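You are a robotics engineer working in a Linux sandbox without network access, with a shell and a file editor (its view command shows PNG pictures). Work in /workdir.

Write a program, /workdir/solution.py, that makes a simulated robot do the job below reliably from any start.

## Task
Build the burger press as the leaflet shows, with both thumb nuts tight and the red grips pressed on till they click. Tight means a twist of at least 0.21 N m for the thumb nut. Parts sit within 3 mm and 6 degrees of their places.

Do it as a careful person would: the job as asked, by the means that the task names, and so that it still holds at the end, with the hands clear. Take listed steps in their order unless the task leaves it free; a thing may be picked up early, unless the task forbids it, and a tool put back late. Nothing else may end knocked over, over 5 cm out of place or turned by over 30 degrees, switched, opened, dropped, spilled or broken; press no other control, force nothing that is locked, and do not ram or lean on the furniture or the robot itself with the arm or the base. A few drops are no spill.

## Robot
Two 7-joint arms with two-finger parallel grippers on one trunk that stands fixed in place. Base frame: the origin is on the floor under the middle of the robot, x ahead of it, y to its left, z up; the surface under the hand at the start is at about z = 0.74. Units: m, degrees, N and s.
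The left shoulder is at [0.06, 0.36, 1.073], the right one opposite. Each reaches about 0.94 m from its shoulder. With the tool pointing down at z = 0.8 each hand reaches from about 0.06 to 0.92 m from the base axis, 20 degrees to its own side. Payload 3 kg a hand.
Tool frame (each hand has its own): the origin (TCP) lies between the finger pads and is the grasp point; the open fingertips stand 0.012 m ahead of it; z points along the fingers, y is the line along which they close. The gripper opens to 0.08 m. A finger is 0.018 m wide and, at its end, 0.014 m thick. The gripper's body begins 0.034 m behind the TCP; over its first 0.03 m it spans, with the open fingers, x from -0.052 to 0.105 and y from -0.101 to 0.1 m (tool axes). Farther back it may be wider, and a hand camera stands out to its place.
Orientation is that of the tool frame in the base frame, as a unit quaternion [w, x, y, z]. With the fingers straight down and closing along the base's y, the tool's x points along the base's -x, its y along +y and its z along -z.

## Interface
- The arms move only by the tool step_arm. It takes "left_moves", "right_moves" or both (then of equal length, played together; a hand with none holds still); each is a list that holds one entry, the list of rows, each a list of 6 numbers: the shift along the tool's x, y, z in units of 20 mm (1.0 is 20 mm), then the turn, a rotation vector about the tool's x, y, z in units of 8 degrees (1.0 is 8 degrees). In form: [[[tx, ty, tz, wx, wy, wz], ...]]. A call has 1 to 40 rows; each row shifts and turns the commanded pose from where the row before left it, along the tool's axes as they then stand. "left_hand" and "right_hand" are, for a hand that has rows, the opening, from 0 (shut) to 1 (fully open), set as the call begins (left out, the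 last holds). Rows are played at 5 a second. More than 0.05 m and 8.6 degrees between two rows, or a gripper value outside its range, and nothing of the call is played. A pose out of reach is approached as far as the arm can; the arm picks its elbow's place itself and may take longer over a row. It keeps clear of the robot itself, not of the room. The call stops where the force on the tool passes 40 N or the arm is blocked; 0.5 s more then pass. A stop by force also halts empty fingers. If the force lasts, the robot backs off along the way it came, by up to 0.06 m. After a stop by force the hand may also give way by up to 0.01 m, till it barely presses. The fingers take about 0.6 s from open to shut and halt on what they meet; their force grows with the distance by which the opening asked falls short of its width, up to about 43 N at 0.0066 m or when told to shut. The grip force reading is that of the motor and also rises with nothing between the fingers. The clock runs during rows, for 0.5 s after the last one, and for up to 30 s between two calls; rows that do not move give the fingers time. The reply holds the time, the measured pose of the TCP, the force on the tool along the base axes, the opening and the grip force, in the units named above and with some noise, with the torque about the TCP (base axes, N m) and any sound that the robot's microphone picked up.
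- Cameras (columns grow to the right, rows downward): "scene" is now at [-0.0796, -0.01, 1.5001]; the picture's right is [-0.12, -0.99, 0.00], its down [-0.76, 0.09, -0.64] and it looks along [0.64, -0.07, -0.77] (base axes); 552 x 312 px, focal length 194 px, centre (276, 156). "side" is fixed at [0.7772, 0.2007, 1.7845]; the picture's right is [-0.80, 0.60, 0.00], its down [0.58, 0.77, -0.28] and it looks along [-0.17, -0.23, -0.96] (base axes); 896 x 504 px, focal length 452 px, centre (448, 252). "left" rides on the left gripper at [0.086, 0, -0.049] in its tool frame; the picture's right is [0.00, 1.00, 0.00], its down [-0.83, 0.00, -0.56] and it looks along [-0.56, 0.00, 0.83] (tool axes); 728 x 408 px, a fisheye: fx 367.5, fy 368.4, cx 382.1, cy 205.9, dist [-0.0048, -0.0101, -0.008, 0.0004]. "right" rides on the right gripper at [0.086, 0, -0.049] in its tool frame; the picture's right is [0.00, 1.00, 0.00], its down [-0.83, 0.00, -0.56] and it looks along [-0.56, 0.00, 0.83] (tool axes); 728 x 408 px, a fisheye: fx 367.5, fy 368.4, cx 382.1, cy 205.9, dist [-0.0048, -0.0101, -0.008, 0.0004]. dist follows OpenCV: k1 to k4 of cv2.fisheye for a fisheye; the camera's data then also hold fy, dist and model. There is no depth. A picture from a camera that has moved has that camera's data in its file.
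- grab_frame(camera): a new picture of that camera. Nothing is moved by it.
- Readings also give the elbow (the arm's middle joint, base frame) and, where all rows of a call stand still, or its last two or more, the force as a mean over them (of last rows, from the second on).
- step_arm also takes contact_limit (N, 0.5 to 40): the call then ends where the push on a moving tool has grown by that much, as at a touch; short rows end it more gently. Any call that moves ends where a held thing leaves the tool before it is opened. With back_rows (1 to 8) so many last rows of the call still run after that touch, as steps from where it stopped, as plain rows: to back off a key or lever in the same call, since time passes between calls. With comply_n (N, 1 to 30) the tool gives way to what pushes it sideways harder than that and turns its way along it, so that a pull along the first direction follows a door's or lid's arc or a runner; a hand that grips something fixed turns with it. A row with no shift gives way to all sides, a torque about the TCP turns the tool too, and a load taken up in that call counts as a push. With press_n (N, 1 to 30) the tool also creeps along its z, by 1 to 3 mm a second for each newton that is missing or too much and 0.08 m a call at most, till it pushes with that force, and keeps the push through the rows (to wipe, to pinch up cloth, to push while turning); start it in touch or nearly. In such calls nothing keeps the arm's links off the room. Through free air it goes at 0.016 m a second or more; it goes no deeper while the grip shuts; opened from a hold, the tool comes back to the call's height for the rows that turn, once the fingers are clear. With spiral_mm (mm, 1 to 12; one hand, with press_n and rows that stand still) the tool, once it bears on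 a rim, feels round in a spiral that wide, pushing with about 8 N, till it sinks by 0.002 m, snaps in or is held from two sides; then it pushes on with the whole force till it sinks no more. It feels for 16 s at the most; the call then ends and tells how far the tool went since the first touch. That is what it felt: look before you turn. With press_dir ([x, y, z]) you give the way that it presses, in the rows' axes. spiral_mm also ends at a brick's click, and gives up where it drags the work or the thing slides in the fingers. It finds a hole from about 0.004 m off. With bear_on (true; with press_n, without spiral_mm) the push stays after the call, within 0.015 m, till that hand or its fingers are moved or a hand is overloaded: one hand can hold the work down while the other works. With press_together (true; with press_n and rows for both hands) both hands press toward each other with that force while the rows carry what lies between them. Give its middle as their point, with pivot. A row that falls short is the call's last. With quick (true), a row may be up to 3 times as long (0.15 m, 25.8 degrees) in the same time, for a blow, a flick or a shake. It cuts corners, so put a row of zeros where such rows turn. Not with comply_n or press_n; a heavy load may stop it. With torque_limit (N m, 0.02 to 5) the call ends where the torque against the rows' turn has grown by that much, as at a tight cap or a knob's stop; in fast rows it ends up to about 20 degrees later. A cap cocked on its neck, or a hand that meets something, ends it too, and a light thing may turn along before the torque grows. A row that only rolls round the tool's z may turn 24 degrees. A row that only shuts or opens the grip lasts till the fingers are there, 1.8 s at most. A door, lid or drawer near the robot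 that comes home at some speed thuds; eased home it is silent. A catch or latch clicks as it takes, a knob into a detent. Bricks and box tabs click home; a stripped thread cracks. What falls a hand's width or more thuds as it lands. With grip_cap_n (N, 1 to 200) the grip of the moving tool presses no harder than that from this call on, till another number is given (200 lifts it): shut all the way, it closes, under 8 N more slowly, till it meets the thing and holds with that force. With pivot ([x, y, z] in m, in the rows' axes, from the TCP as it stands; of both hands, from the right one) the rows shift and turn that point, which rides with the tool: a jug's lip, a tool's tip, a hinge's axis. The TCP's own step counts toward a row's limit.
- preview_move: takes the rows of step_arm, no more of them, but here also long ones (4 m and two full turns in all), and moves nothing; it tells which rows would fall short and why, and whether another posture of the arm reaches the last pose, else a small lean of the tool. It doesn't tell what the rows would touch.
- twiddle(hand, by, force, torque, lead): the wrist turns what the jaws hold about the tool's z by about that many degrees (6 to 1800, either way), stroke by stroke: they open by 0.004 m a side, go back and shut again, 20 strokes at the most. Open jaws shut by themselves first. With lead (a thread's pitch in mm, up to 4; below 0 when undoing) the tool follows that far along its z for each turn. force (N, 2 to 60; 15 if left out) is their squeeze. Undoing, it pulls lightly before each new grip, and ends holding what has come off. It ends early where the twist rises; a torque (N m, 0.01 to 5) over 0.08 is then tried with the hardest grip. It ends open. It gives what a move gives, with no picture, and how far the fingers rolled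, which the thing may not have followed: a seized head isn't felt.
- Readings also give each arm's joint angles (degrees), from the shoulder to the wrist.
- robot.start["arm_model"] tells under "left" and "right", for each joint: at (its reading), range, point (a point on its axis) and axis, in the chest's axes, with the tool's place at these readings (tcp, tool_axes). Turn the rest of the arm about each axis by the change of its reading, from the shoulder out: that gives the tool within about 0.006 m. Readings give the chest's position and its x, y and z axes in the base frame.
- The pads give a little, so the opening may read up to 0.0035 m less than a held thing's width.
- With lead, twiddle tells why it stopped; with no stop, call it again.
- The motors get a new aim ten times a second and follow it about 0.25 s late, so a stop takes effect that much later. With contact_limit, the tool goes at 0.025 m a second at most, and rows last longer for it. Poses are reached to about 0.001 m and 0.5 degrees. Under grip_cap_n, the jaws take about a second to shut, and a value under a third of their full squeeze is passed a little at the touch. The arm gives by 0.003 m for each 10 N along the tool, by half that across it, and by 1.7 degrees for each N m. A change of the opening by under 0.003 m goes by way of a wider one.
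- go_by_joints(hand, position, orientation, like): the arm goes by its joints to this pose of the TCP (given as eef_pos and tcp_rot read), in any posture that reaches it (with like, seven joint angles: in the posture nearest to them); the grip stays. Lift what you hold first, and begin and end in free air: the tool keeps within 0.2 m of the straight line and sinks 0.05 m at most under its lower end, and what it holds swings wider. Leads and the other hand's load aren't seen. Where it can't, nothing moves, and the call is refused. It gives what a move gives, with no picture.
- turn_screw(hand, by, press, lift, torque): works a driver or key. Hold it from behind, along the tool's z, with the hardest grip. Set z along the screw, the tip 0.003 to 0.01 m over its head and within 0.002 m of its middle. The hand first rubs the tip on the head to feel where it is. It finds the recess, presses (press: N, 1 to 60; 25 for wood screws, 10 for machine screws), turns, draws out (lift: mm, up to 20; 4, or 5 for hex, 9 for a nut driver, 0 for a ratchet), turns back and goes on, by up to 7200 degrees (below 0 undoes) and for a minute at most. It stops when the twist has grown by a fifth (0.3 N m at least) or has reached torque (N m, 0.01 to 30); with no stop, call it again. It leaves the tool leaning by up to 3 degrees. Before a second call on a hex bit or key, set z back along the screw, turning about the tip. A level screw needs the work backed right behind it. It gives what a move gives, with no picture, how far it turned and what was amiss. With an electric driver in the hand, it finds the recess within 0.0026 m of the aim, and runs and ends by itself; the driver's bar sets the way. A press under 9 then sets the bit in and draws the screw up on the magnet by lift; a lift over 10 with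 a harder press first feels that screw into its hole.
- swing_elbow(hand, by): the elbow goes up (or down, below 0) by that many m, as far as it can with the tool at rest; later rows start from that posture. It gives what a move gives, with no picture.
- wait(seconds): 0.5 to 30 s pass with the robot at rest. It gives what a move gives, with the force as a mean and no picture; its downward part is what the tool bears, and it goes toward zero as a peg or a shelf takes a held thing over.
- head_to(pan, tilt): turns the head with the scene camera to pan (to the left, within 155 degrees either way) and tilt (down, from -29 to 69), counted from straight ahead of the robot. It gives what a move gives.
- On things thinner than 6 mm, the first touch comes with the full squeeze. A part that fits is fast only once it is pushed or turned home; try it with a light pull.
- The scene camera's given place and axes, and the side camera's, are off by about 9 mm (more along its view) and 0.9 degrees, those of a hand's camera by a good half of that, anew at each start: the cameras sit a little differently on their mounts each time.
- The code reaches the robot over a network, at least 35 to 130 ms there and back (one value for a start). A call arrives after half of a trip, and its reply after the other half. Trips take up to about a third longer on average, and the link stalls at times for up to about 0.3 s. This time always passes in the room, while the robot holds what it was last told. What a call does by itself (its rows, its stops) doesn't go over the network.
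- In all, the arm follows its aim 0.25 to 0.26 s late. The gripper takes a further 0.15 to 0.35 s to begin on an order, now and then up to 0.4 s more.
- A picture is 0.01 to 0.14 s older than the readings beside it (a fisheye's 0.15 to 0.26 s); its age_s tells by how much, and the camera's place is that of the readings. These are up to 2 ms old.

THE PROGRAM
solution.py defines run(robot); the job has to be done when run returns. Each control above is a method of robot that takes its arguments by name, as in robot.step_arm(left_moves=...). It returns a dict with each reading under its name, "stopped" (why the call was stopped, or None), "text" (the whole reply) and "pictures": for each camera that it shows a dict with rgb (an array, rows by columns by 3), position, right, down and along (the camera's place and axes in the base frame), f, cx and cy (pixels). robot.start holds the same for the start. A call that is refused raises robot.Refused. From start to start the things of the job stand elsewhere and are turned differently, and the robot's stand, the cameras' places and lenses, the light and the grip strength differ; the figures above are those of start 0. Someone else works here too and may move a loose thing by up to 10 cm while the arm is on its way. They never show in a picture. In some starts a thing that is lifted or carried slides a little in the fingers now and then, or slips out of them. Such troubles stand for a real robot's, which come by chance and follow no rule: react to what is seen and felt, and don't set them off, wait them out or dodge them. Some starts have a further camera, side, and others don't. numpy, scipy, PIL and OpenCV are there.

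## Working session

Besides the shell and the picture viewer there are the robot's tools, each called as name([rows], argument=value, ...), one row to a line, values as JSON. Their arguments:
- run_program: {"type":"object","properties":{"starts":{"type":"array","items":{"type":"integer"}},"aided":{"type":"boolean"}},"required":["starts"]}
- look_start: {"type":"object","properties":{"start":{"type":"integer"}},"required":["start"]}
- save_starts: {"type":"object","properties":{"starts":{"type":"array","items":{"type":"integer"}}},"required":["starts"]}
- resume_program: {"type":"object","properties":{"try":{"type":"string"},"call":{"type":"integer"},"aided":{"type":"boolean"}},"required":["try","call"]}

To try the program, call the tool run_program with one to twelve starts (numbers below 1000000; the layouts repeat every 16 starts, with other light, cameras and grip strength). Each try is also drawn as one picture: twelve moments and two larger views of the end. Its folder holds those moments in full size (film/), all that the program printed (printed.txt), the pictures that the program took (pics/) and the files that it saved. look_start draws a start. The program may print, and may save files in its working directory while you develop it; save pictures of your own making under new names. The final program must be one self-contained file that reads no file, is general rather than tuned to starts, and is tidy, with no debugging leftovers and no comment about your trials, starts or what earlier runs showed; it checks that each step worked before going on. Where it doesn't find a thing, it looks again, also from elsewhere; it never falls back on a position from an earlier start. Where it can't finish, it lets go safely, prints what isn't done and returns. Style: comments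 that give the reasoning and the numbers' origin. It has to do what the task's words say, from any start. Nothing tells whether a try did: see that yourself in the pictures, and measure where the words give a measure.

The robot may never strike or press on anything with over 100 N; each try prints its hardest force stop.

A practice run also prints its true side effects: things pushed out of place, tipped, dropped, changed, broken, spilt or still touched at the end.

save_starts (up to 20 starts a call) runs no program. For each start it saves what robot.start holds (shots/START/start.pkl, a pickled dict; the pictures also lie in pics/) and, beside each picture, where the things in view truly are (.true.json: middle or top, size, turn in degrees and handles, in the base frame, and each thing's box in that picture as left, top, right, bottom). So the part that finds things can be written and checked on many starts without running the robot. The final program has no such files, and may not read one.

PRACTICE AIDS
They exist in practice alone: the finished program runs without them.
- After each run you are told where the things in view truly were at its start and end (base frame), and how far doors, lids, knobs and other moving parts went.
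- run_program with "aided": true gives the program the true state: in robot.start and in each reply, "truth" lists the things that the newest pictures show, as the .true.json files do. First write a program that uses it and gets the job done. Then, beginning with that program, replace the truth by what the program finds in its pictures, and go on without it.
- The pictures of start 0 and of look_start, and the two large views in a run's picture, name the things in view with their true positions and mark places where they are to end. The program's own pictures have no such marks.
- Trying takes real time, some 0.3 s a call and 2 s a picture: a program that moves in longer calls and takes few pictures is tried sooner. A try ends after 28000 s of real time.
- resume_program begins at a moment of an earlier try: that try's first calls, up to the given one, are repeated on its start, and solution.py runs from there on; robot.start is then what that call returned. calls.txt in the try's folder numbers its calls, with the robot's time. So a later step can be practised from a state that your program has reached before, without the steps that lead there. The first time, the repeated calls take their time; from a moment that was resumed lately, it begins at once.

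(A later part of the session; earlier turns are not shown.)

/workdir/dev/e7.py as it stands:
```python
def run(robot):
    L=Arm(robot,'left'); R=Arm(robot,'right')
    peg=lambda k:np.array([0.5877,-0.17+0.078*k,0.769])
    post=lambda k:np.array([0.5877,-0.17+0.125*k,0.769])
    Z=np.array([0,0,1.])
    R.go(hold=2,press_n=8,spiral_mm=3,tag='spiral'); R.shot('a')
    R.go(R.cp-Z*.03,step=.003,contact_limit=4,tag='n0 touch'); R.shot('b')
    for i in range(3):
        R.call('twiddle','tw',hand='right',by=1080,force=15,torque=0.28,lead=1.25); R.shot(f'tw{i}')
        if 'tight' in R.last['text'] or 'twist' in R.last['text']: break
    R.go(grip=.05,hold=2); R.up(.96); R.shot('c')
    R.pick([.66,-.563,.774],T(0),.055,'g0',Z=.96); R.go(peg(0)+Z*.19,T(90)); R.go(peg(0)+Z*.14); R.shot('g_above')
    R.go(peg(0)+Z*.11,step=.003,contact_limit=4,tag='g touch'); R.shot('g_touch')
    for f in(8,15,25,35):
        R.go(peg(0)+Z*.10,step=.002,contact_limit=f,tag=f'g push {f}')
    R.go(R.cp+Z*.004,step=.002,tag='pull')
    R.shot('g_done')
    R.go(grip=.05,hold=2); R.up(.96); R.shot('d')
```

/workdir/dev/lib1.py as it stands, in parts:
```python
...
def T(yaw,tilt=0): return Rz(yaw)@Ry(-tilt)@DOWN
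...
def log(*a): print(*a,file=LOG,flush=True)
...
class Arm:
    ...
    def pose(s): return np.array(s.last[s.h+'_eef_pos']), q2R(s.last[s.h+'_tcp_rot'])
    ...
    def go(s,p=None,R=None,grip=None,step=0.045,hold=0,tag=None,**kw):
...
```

View /workdir/view/a.png

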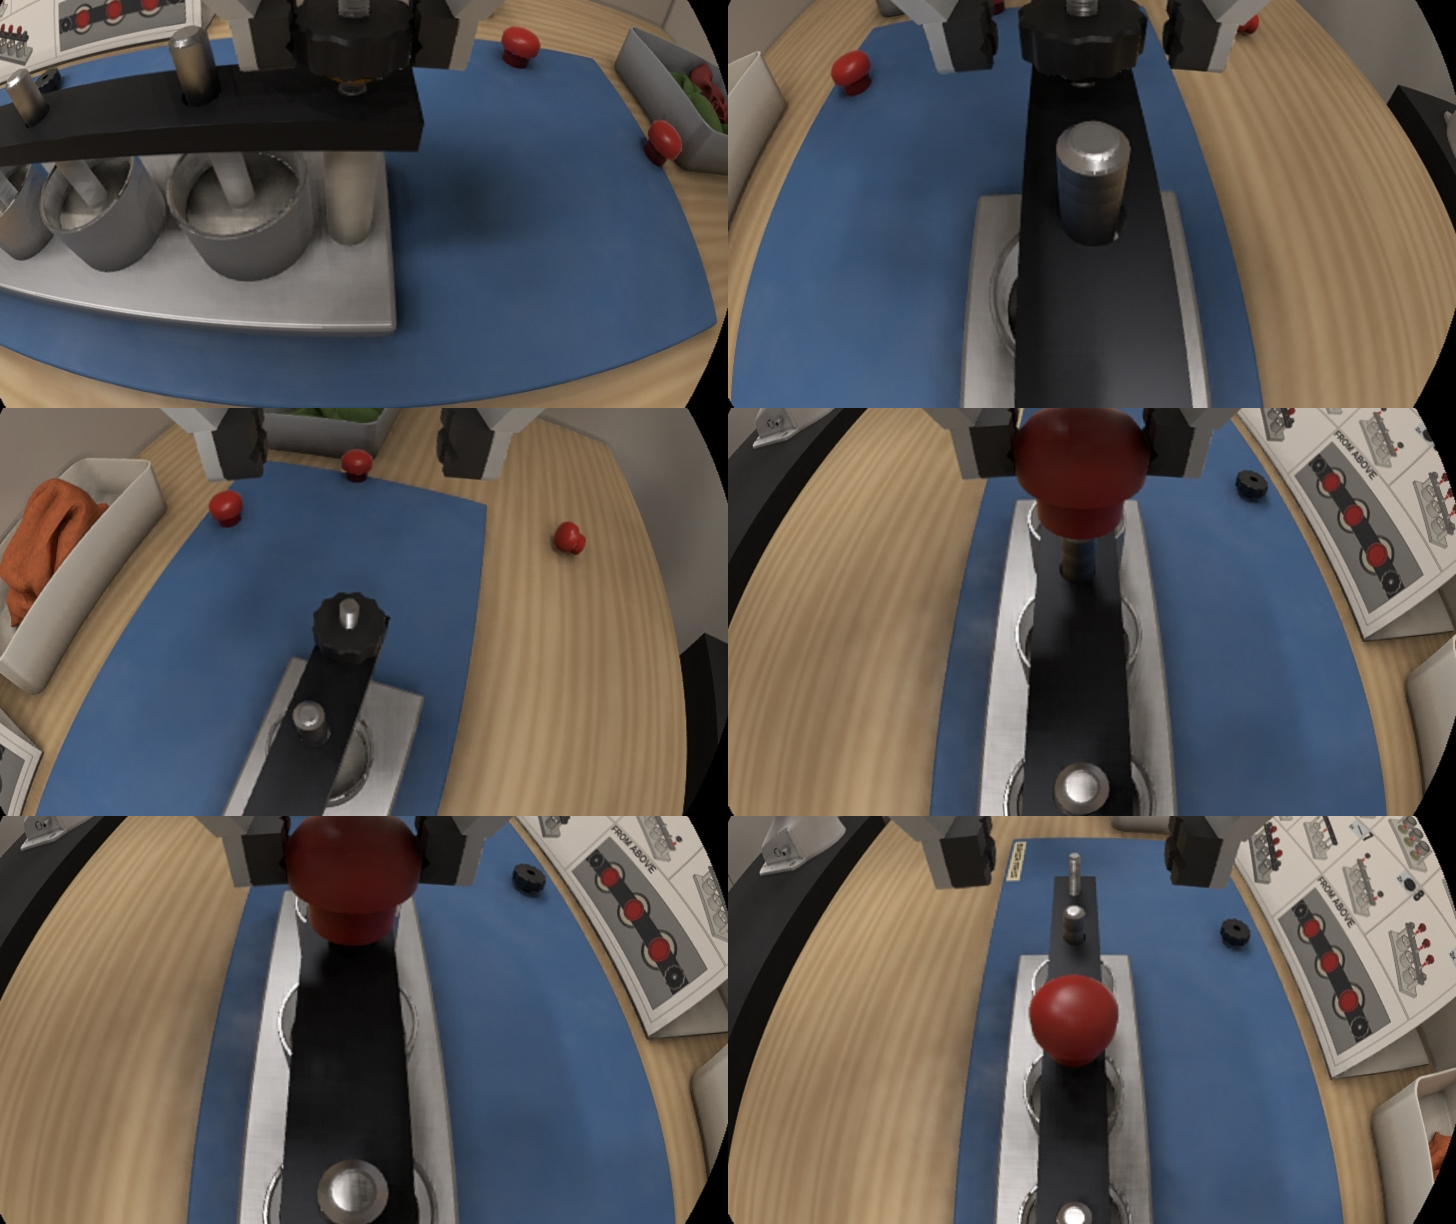

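```bash
cd /workdir
cat > dev/kin.py <<'E'
SHOULDER={'left':np.array([0.06,0.36,1.073]),'right':np.array([0.06,-0.36,1.073])}
def unit(v): return v/(np.linalg.norm(v,axis=-1,keepdims=True)+1e-12)
def posture(h,p,R):
    S=SHOULDER[h]; z=R[:,2]; F=p-0.207*z; f=unit(F-S)
    for _ in range(6):
        u=unit(f-z*(f@z)); W=F-0.088*u; d=np.linalg.norm(W-S); e=(W-S)/d
        up=unit(np.array([0,0,1.])-e*e[2])
        a=np.arccos(np.clip((0.3928**2+d*d-0.3266**2)/(2*0.3928*d),-1,1))+np.radians(12.1)
        f=e*np.cos(a)-up*np.sin(a)
    j6=np.degrees(np.arccos(f@z)); j7=np.degrees(np.arctan2(u@R[:,1],-u@R[:,0]))*(-1 if h=='left' else 1)
    j7=(j7+225)%360-225
    return d,j6,j7
CAMAX=np.array([-0.562,0,0.827])
def campose(c,yaw,look):
    R=T(yaw,look-34.2); return np.array(c)-R@np.array([0.086,0,-0.049]),R
SURVEY=[dict(left=((0.38,0.26,1.10),0,28),right=((0.38,-0.20,1.10),0,28)),
        dict(left=((0.42,0.00,1.08),0,22),right=((0.42,-0.52,1.08),0,22)),
        dict(left=((0.62,0.20,1.09),-10,12),right=((0.62,-0.30,1.09),10,12)),
        dict(left=((0.60,0.36,1.06),-75,30),right=((0.60,-0.56,1.06),75,30)),
        dict(left=((0.76,0.22,1.10),-140,8),right=((0.78,-0.48,1.10),140,8)),
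        dict(left=((0.66,0.30,1.04),-150,40),right=((0.78,-0.17,1.10),150,8)),
        dict(left=((0.60,-0.02,1.06),-100,10),right=((0.58,-0.50,1.04),120,35))]
E
cat > dev/e8.py <<'E'
def rows_to(a,p,R,n):
    rv=Rot.from_matrix(a.cR.T@R).as_rotvec()
    return [[float(v) for v in np.r_[(a.cR@Rot.from_rotvec(rv*i/n).as_matrix()).T@(p-a.cp)/n/0.02,np.degrees(rv)/n/8]] for i in range(n)]
def run(robot):
    A={h:Arm(robot,h) for h in('left','right')}
    json.dump(robot.start['truth'],open('truth.json','w'))
    for i,sv in enumerate(SURVEY):
        tg={h:campose(*sv[h]) for h in A}
        n=max(int(np.ceil(max(np.linalg.norm(p-A[h].cp)/0.045,np.degrees(Rot.from_matrix(A[h].cR.T@R).magnitude())/8.3))) for h,(p,R) in tg.items())
        r=robot.step_arm(**{h+'_moves':[rows_to(A[h],*tg[h],n)+[[0]*6]*3] for h in A})
        for h,a in A.items():
            a.last=r; a.cp,a.cR=tg[h]; p,R=a.pose()
            log(i,h,r['time_s'],r['stopped'],np.round((p-a.cp)*1000,1),np.round(posture(h,*tg[h]),2),r[h+'_joint angles'])
            if np.linalg.norm(p-a.cp)>0.006: a.cp,a.cR=p,R
            g=robot.grab_frame(camera=h); d=dict(g['pictures'][h]); d['reading']={k:v for k,v in g.items() if k not in('pictures','truth')}
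            pickle.dump(d,open(f's{i}_{h}.pkl','wb'))
    a=A['right']
    a.go([.6,-.4,1.0],T(0))
    for x in(.84,.85,.855,.86,.865):
        r=robot.preview_move(right_moves=[rows_to(a,np.array([x,-.36,.7635]),T(0),2)]); log(x,np.round(posture('right',np.array([x,-.36,.7635]),T(0)),3),{k:v for k,v in r.items() if k!='pictures' and k!='truth'})
E
(echo "import json"; cat dev/lib1.py dev/kin.py dev/e8.py) > solution.py; cd /tmp; python3 - <<'E'
exec(open('/workdir/solution.py').read())
for sv in SURVEY:
    print([ (h,np.round(campose(*sv[h])[0],2),np.round(posture(h,*campose(*sv[h])),2)) for h in sv])
print(posture('left',np.array([0.5063, 0.2535, 1.0719]),T(0)),posture('right',np.array([0.5443, -0.223, 1.084]),T(0)))
E
```

```text
[('left', array([0.46, 0.26, 1.04]), array([ 0.39, 62.75, 12.65])), ('right', array([ 0.46, -0.2 ,  1.04]), array([ 0.41, 62.39, 19.69]))]
[('left', array([0.49, 0.  , 1.01]), array([ 0.54, 67.72, 33.79])), ('right', array([ 0.49, -0.52,  1.01]), array([  0.45,  65.46, -16.65]))]
[('left', array([0.68, 0.19, 1.01]), array([ 0.66, 93.2 ,  4.53])), ('right', array([ 0.68, -0.29,  1.01]), array([ 0.64, 90.61, -2.9 ]))]
[('left', array([0.62, 0.28, 1.  ]), array([  0.51,  55.67, -63.27])), ('right', array([ 0.62, -0.48,  1.  ]), array([  0.51,  54.1 , -83.03]))]
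[('left', array([0.72, 0.18, 1.02]), array([   0.56,   46.41, -101.05])), ('right', array([ 0.74, -0.44,  1.02]), array([   0.54,   33.42, -125.35]))]
[('left', array([0.58, 0.25, 1.  ]), array([   0.48,   56.91, -142.24])), ('right', array([ 0.73, -0.14,  1.02]), array([   0.58,   43.84, -109.45]))]
[('left', array([ 0.59, -0.08,  0.98]), array([  0.66,  81.83, -49.56])), ('right', array([ 0.54, -0.42,  0.99]), array([   0.41,   48.6 , -128.49]))]
(np.float64(0.4241585596813022), np.float64(60.006618150657346), np.float64(13.421420990286009)) (np.float64(0.4690435861538447), np.float64(62.172498970786144), np.float64(15.795280395136473))
```

```bash
cd /workdir; ls; ls dev runs; cat dev/lib1.py dev/kin.py dev/e8.py
```

```text
dev
pics
runs
shots
solution.py
start0
view
dev:
ba.py
ba2.py
e1.py
e2.py
e3.py
e4.py
e5.py
e6.py
e7.py
e8.py
kin.py
lib0.py
lib1.py
m2.py
mont.py
vis.py

runs:
002_start0
003_start0
004_start0
004_start1
004_start2
004_start3
005_start1
006_start1
007_start1
008_start1
import numpy as np, cv2, pickle, time
from scipy.spatial.transform import Rotation as Rot
from PIL import Image
DOWN=np.array([[-1.,0,0],[0,1,0],[0,0,-1]])
def q2R(q): return Rot.from_quat([q[1],q[2],q[3],q[0]]).as_matrix()
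def Rz(a): return Rot.from_euler('z',a,degrees=True).as_matrix()
def Ry(a): return Rot.from_euler('y',a,degrees=True).as_matrix()
def T(yaw,tilt=0): return Rz(yaw)@Ry(-tilt)@DOWN
LOG=open('log.txt','w')
def log(*a): print(*a,file=LOG,flush=True)
KNOWN=('time_s','left_','right_','chest','head')
class Arm:
    def __init__(s,robot,h):
        s.r=robot; s.h=h; s.last=robot.start; s.cp,s.cR=s.pose()
    def pose(s): return np.array(s.last[s.h+'_eef_pos']), q2R(s.last[s.h+'_tcp_rot'])
    def rep(s,tag,p=None):
        L=s.last; h=s.h; p1,R1=s.pose()
        extra=[l for l in L['text'].split('\n') if not l.startswith(KNOWN) and 'joints allow' not in l]
        log(tag,L['time_s'],np.round(p1,4),'' if p is None else np.round((p1-p)*1000,1),'F',L[h+'_ft_force'],'M',L[h+'_torque'],'w',L[h+'_grip_width'],L[h+'_grasp_force'],'j7',L[h+'_joint angles'][6],' | '.join(extra))
    def go(s,p=None,R=None,grip=None,step=0.045,hold=0,tag=None,**kw):
        p=s.cp if p is None else np.array(p,float); R=s.cR if R is None else R
        rv=Rot.from_matrix(s.cR.T@R).as_rotvec()
        n=max(1,int(np.ceil(max(np.linalg.norm(p-s.cp)/step,np.degrees(np.linalg.norm(rv))/8.3))))
        rows=[[float(v) for v in np.r_[(s.cR@Rot.from_rotvec(rv*i/n).as_matrix()).T@(p-s.cp)/n/0.02,np.degrees(rv)/n/8]] for i in range(n)]+[[0]*6]*hold
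        a={s.h+'_moves':[rows]}
        if grip is not None: a[s.h+'_hand']=min(1,grip/0.08)
        s.last=s.r.step_arm(**a,**kw)
        p1,R1=s.pose()
        if s.last['stopped'] or 'press_n' in kw or 'comply_n' in kw or np.linalg.norm(p1-p)>0.005: s.cp,s.cR=p1,R1
        else: s.cp=p+0.3*(p1-p); s.cR=R@Rot.from_rotvec(0.3*Rot.from_matrix(R.T@R1).as_rotvec()).as_matrix()
        if tag: s.rep(tag,p)
        return s.last
    def up(s,z,**kw): return s.go([s.cp[0],s.cp[1],z],**kw)
    def call(s,name,tag,**kw):
        s.last=getattr(s.r,name)(**kw); s.cp,s.cR=s.pose(); s.rep(tag)
    def shot(s,name,cam=None):
        s.last=s.r.wait(seconds=0.5)
        r=s.r.grab_frame(camera=cam or s.h); pic=r['pictures'][cam or s.h]; d=dict(pic); d['reading']={k:v for k,v in r.items() if k!='pictures'}
        pickle.dump(d,open(name+'.pkl','wb')); Image.fromarray(pic['rgb']).save(name+'.png')
        return r
    def pick(s,p,R,w,name,Z=0.93):
        s.up(Z); s.go([p[0],p[1],Z],R,grip=w); s.go([p[0],p[1],p[2]+0.06],R); s.shot(name+'_pre')
        s.go(p,R,step=0.02,tag=name+' down'); s.go(grip=0,hold=3,tag=name+' shut'); s.up(Z,tag=name+' up')
    def put(s,p,R,w,name,above=0.02,Z=0.93,lim=6):
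        s.go([p[0],p[1],Z],R); s.go([p[0],p[1],p[2]+above],R,tag=name+' above'); s.shot(name+'_above')
        s.go([p[0],p[1],p[2]-0.004],R,step=0.004,contact_limit=lim,tag=name+' in')
        if s.pose()[0][2]>p[2]+0.0018:
            s.go(hold=2,press_n=10,spiral_mm=4,tag=name+' spiral')
        s.go(grip=w,hold=3,tag=name+' open'); s.up(Z); s.shot(name+'_after')
SHOULDER={'left':np.array([0.06,0.36,1.073]),'right':np.array([0.06,-0.36,1.073])}
def unit(v): return v/(np.linalg.norm(v,axis=-1,keepdims=True)+1e-12)
def posture(h,p,R):
    S=SHOULDER[h]; z=R[:,2]; F=p-0.207*z; f=unit(F-S)
    for _ in range(6):
        u=unit(f-z*(f@z)); W=F-0.088*u; d=np.linalg.norm(W-S); e=(W-S)/d
        up=unit(np.array([0,0,1.])-e*e[2])
        a=np.arccos(np.clip((0.3928**2+d*d-0.3266**2)/(2*0.3928*d),-1,1))+np.radians(12.1)
        f=e*np.cos(a)-up*np.sin(a)
    j6=np.degrees(np.arccos(f@z)); j7=np.degrees(np.arctan2(u@R[:,1],-u@R[:,0]))*(-1 if h=='left' else 1)
    j7=(j7+225)%360-225
    return d,j6,j7
CAMAX=np.array([-0.562,0,0.827])
def campose(c,yaw,look):
    R=T(yaw,look-34.2); return np.array(c)-R@np.array([0.086,0,-0.049]),R
SURVEY=[dict(left=((0.38,0.26,1.10),0,28),right=((0.38,-0.20,1.10),0,28)),
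        dict(left=((0.42,0.00,1.08),0,22),right=((0.42,-0.52,1.08),0,22)),
        dict(left=((0.62,0.20,1.09),-10,12),right=((0.62,-0.30,1.09),10,12)),
        dict(left=((0.60,0.36,1.06),-75,30),right=((0.60,-0.56,1.06),75,30)),
        dict(left=((0.76,0.22,1.10),-140,8),right=((0.78,-0.48,1.10),140,8)),
        dict(left=((0.66,0.30,1.04),-150,40),right=((0.78,-0.17,1.10),150,8)),
        dict(left=((0.60,-0.02,1.06),-100,10),right=((0.58,-0.50,1.04),120,35))]
def rows_to(a,p,R,n):
    rv=Rot.from_matrix(a.cR.T@R).as_rotvec()
    return [[float(v) for v in np.r_[(a.cR@Rot.from_rotvec(rv*i/n).as_matrix()).T@(p-a.cp)/n/0.02,np.degrees(rv)/n/8]] for i in range(n)]
def run(robot):
    A={h:Arm(robot,h) for h in('left','right')}
    json.dump(robot.start['truth'],open('truth.json','w'))
    for i,sv in enumerate(SURVEY):
        tg={h:campose(*sv[h]) for h in A}
        n=max(int(np.ceil(max(np.linalg.norm(p-A[h].cp)/0.045,np.degrees(Rot.from_matrix(A[h].cR.T@R).magnitude())/8.3))) for h,(p,R) in tg.items())
        r=robot.step_arm(**{h+'_moves':[rows_to(A[h],*tg[h],n)+[[0]*6]*3] for h in A})
        for h,a in A.items():
            a.last=r; a.cp,a.cR=tg[h]; p,R=a.pose()
            log(i,h,r['time_s'],r['stopped'],np.round((p-a.cp)*1000,1),np.round(posture(h,*tg[h]),2),r[h+'_joint angles'])
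            if np.linalg.norm(p-a.cp)>0.006: a.cp,a.cR=p,R
            g=robot.grab_frame(camera=h); d=dict(g['pictures'][h]); d['reading']={k:v for k,v in g.items() if k not in('pictures','truth')}
            pickle.dump(d,open(f's{i}_{h}.pkl','wb'))
    a=A['right']
    a.go([.6,-.4,1.0],T(0))
    for x in(.84,.85,.855,.86,.865):
        r=robot.preview_move(right_moves=[rows_to(a,np.array([x,-.36,.7635]),T(0),2)]); log(x,np.round(posture('right',np.array([x,-.36,.7635]),T(0)),3),{k:v for k,v in r.items() if k!='pictures' and k!='truth'})
```

```bash
cd /workdir; cat dev/vis.py dev/ba2.py dev/m2.py
```

```text
import numpy as np, cv2, pickle
from scipy.spatial.transform import Rotation as Rot
from scipy.optimize import least_squares
from PIL import Image
def ortho(M):
    u,_,v=np.linalg.svd(M); return u@v
class V:
    def __init__(s,pic,m=np.zeros(6)):
        if isinstance(pic,str): pic=pickle.load(open(pic,'rb'))
        s.pic=pic; s.rgb=pic['rgb']; s.R0=ortho(np.c_[pic['right'],pic['down'],pic['along']]); s.C0=np.array(pic['position']); s.set(m)
    def set(s,m):
        s.C=s.C0+s.R0@m[:3]; s.R=s.R0@Rot.from_rotvec(m[3:6]).as_matrix()
    def proj(s,X):
        P=(np.asarray(X)-s.C)@s.R; r=np.hypot(P[...,0],P[...,1])+1e-12; th=np.arctan2(r,P[...,2]); d=s.pic['dist']; t2=th*th
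        k=th*(1+t2*(d[0]+t2*(d[1]+t2*(d[2]+t2*d[3]))))/r
        return np.stack([s.pic['cx']+s.pic['f']*k*P[...,0],s.pic['cy']+s.pic['fy']*k*P[...,1]],-1)
    def ray(s,uv):
        uv=np.asarray(uv,float); pic=s.pic
        x=(uv[...,0]-pic['cx'])/pic['f']; y=(uv[...,1]-pic['cy'])/pic['fy']; td=np.hypot(x,y)+1e-12; th=td.copy(); d=pic['dist']
        for _ in range(6): t2=th*th; th=td/(1+t2*(d[0]+t2*(d[1]+t2*(d[2]+t2*d[3]))))
        k=np.sin(th)/td
        return np.stack([x*k,y*k,np.cos(th)],-1)@s.R.T
    def rect(s,o,a,b,w,h,res):
        i,j=np.meshgrid((np.arange(int(w/res)+1))*res-w/2,(np.arange(int(h/res)+1))*res-h/2)
        X=np.array(o)+i[...,None]*np.array(a)+j[...,None]*np.array(b)
        uv=s.proj(X).astype(np.float32)
        return cv2.remap(s.rgb,uv[...,0],uv[...,1],cv2.INTER_CUBIC)
def grid(im,res,step=0.005):
    im=im.copy(); h,w=im.shape[:2]; n=step/res
    for k in range(-100,100):
        x=int(round(w//2+k*n)); y=int(round(h//2+k*n)); c=(255,255,0) if k==0 else (0,255,255)
        L=14 if k%2==0 else 7
        if 0<=x<w: im[:L,x]=c; im[-L:,x]=c; im[h//2-2:h//2+3,x]=c
        if 0<=y<h: im[y,:L]=c; im[y,-L:]=c; im[y,w//2-2:w//2+3]=c
    return im
def side(v,o,w,h,res):
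    d=np.array(o)-v.C; a=np.cross(d,[0,0,1]); a/=np.linalg.norm(a)
    return grid(v.rect(o,a,[0,0,-1],w,h,res),res)
import numpy as np, cv2, pickle, sys, itertools
from scipy.spatial.transform import Rotation as Rot
from scipy.optimize import least_squares
def q2R(q): return Rot.from_quat([q[1],q[2],q[3],q[0]]).as_matrix()
def ortho(M):
    u,_,v=np.linalg.svd(M); return u@v
def rays(uv,pic,k):
    x=(uv[:,0]-pic['cx']-k[0])/(pic['f']*(1+k[2])); y=(uv[:,1]-pic['cy']-k[1])/(pic['fy']*(1+k[2]+k[3]))
    td=np.hypot(x,y); th=td.copy(); d=pic['dist'].copy(); d[0]+=k[4]
    for _ in range(6): t2=th*th; th=td/(1+t2*(d[0]+t2*(d[1]+t2*(d[2]+t2*d[3]))))
    s=np.sin(th)/td
    return np.c_[x*s,y*s,np.cos(th)]
sift=cv2.SIFT_create(contrastThreshold=0.01,enable_precise_upscale=True)
for s in range(2):
  for h in('left','right'):
    P=[pickle.load(open(f'runs/004_start{s}/v{i}_{h}.pkl','rb')) for i in range(8)]
    RC=[ortho(np.c_[p['right'],p['down'],p['along']]) for p in P]; C=[p['position'] for p in P]
    if False:
        for p,rc in zip(P,RC):
            R=q2R(p['reading'][h+'_tcp_rot']); print(np.round(R.T@(p['position']-p['reading'][h+'_eef_pos'])*1000,2),np.round(Rot.from_matrix(R.T@rc).as_euler('ZYX',degrees=True),2))
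    F=[]
    for p in P:
        m=np.full((408,728),255,np.uint8); m[280:]=0; m[280:,300:490]=255
        kp,de=sift.detectAndCompute(cv2.cvtColor(p['rgb'],cv2.COLOR_RGB2GRAY),m); F.append((np.array([k.pt for k in kp]),de))
    M=[]
    for i,j in itertools.combinations(range(8),2):
        mm=[a for a,b in cv2.BFMatcher().knnMatch(F[i][1],F[j][1],k=2) if a.distance<0.7*b.distance]
        a=F[i][0][[a.queryIdx for a in mm]]; b=F[j][0][[a.trainIdx for a in mm]]
        if len(a)<10: continue
        ra=rays(a,P[i],np.zeros(5))@RC[i].T; rb=rays(b,P[j],np.zeros(5))@RC[j].T
        t=C[j]-C[i]; c=(ra*rb).sum(1); la=(ra@t-c*(rb@t))/(1-c*c+1e-9); lb=(c*(ra@t)-rb@t)/(1-c*c+1e-9)
        X=C[i]+ra*la[:,None]; Y=C[j]+rb*lb[:,None]
        ok=(np.linalg.norm(X-Y,axis=1)<0.015)&(X[:,2]>0.71)&(X[:,2]<0.95)&(la>0.15)&(np.linalg.norm(a-b,axis=1)>3)
        M.append((i,j,a[ok],b[ok]))

    def res(x,mode):
        k=np.zeros(5); dR=Rot.from_rotvec(x[3:6]).as_matrix(); o=[]
        e=x[6:].reshape(8,6) if mode else np.zeros((8,6))
        Ci=[C[i]+RC[i]@x[:3]+e[i,:3] for i in range(8)]; Ri=[Rot.from_rotvec(e[i,3:]).as_matrix()@RC[i]@dR for i in range(8)]
        for i,j,a,b in M:
            if len(a)==0: continue
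            ra=rays(a,P[i],k)@Ri[i].T; rb=rays(b,P[j],k)@Ri[j].T
            t=Ci[j]-Ci[i]; t/=np.linalg.norm(t); na=np.cross(t,ra); nb=np.cross(t,rb)
            o.append((na*rb).sum(1)/np.sqrt((na**2).sum(1)+(nb**2).sum(1))*367)
        o.append((e/[.003,.003,.003,.006,.006,.006]).ravel()*0.3)
        return np.concatenate(o)
    for mode in(0,1):
        x=np.zeros(6+48*mode)
        if mode: x[:6]=x0
        for sc in(2,0.5): 
            r=least_squares(res,x,args=(mode,),loss='soft_l1',f_scale=sc,x_scale=.001,max_nfev=15); x=r.x
        x0=x
        print(s,h,mode,len(r.fun),'med',np.round(np.median(abs(r.fun)),3),'t',np.round(x[:3]*1000,2),'r',np.round(np.degrees(x[3:6]),2), (np.round(x[6:].reshape(8,6).std(0)*[1000,1000,1000,57,57,57],2) if mode else ''))
import sys
from PIL import Image
out=sys.argv[1]; cols=int(sys.argv[2]); fs=sys.argv[3:]
ims=[Image.open(f).rotate(180) for f in fs]
w,h=ims[0].size
W=Image.new('RGB',(w*cols,h*((len(ims)+cols-1)//cols)))
for i,im in enumerate(ims): W.paste(im,((i%cols)*w,(i//cols)*h))
W.save(out)
```

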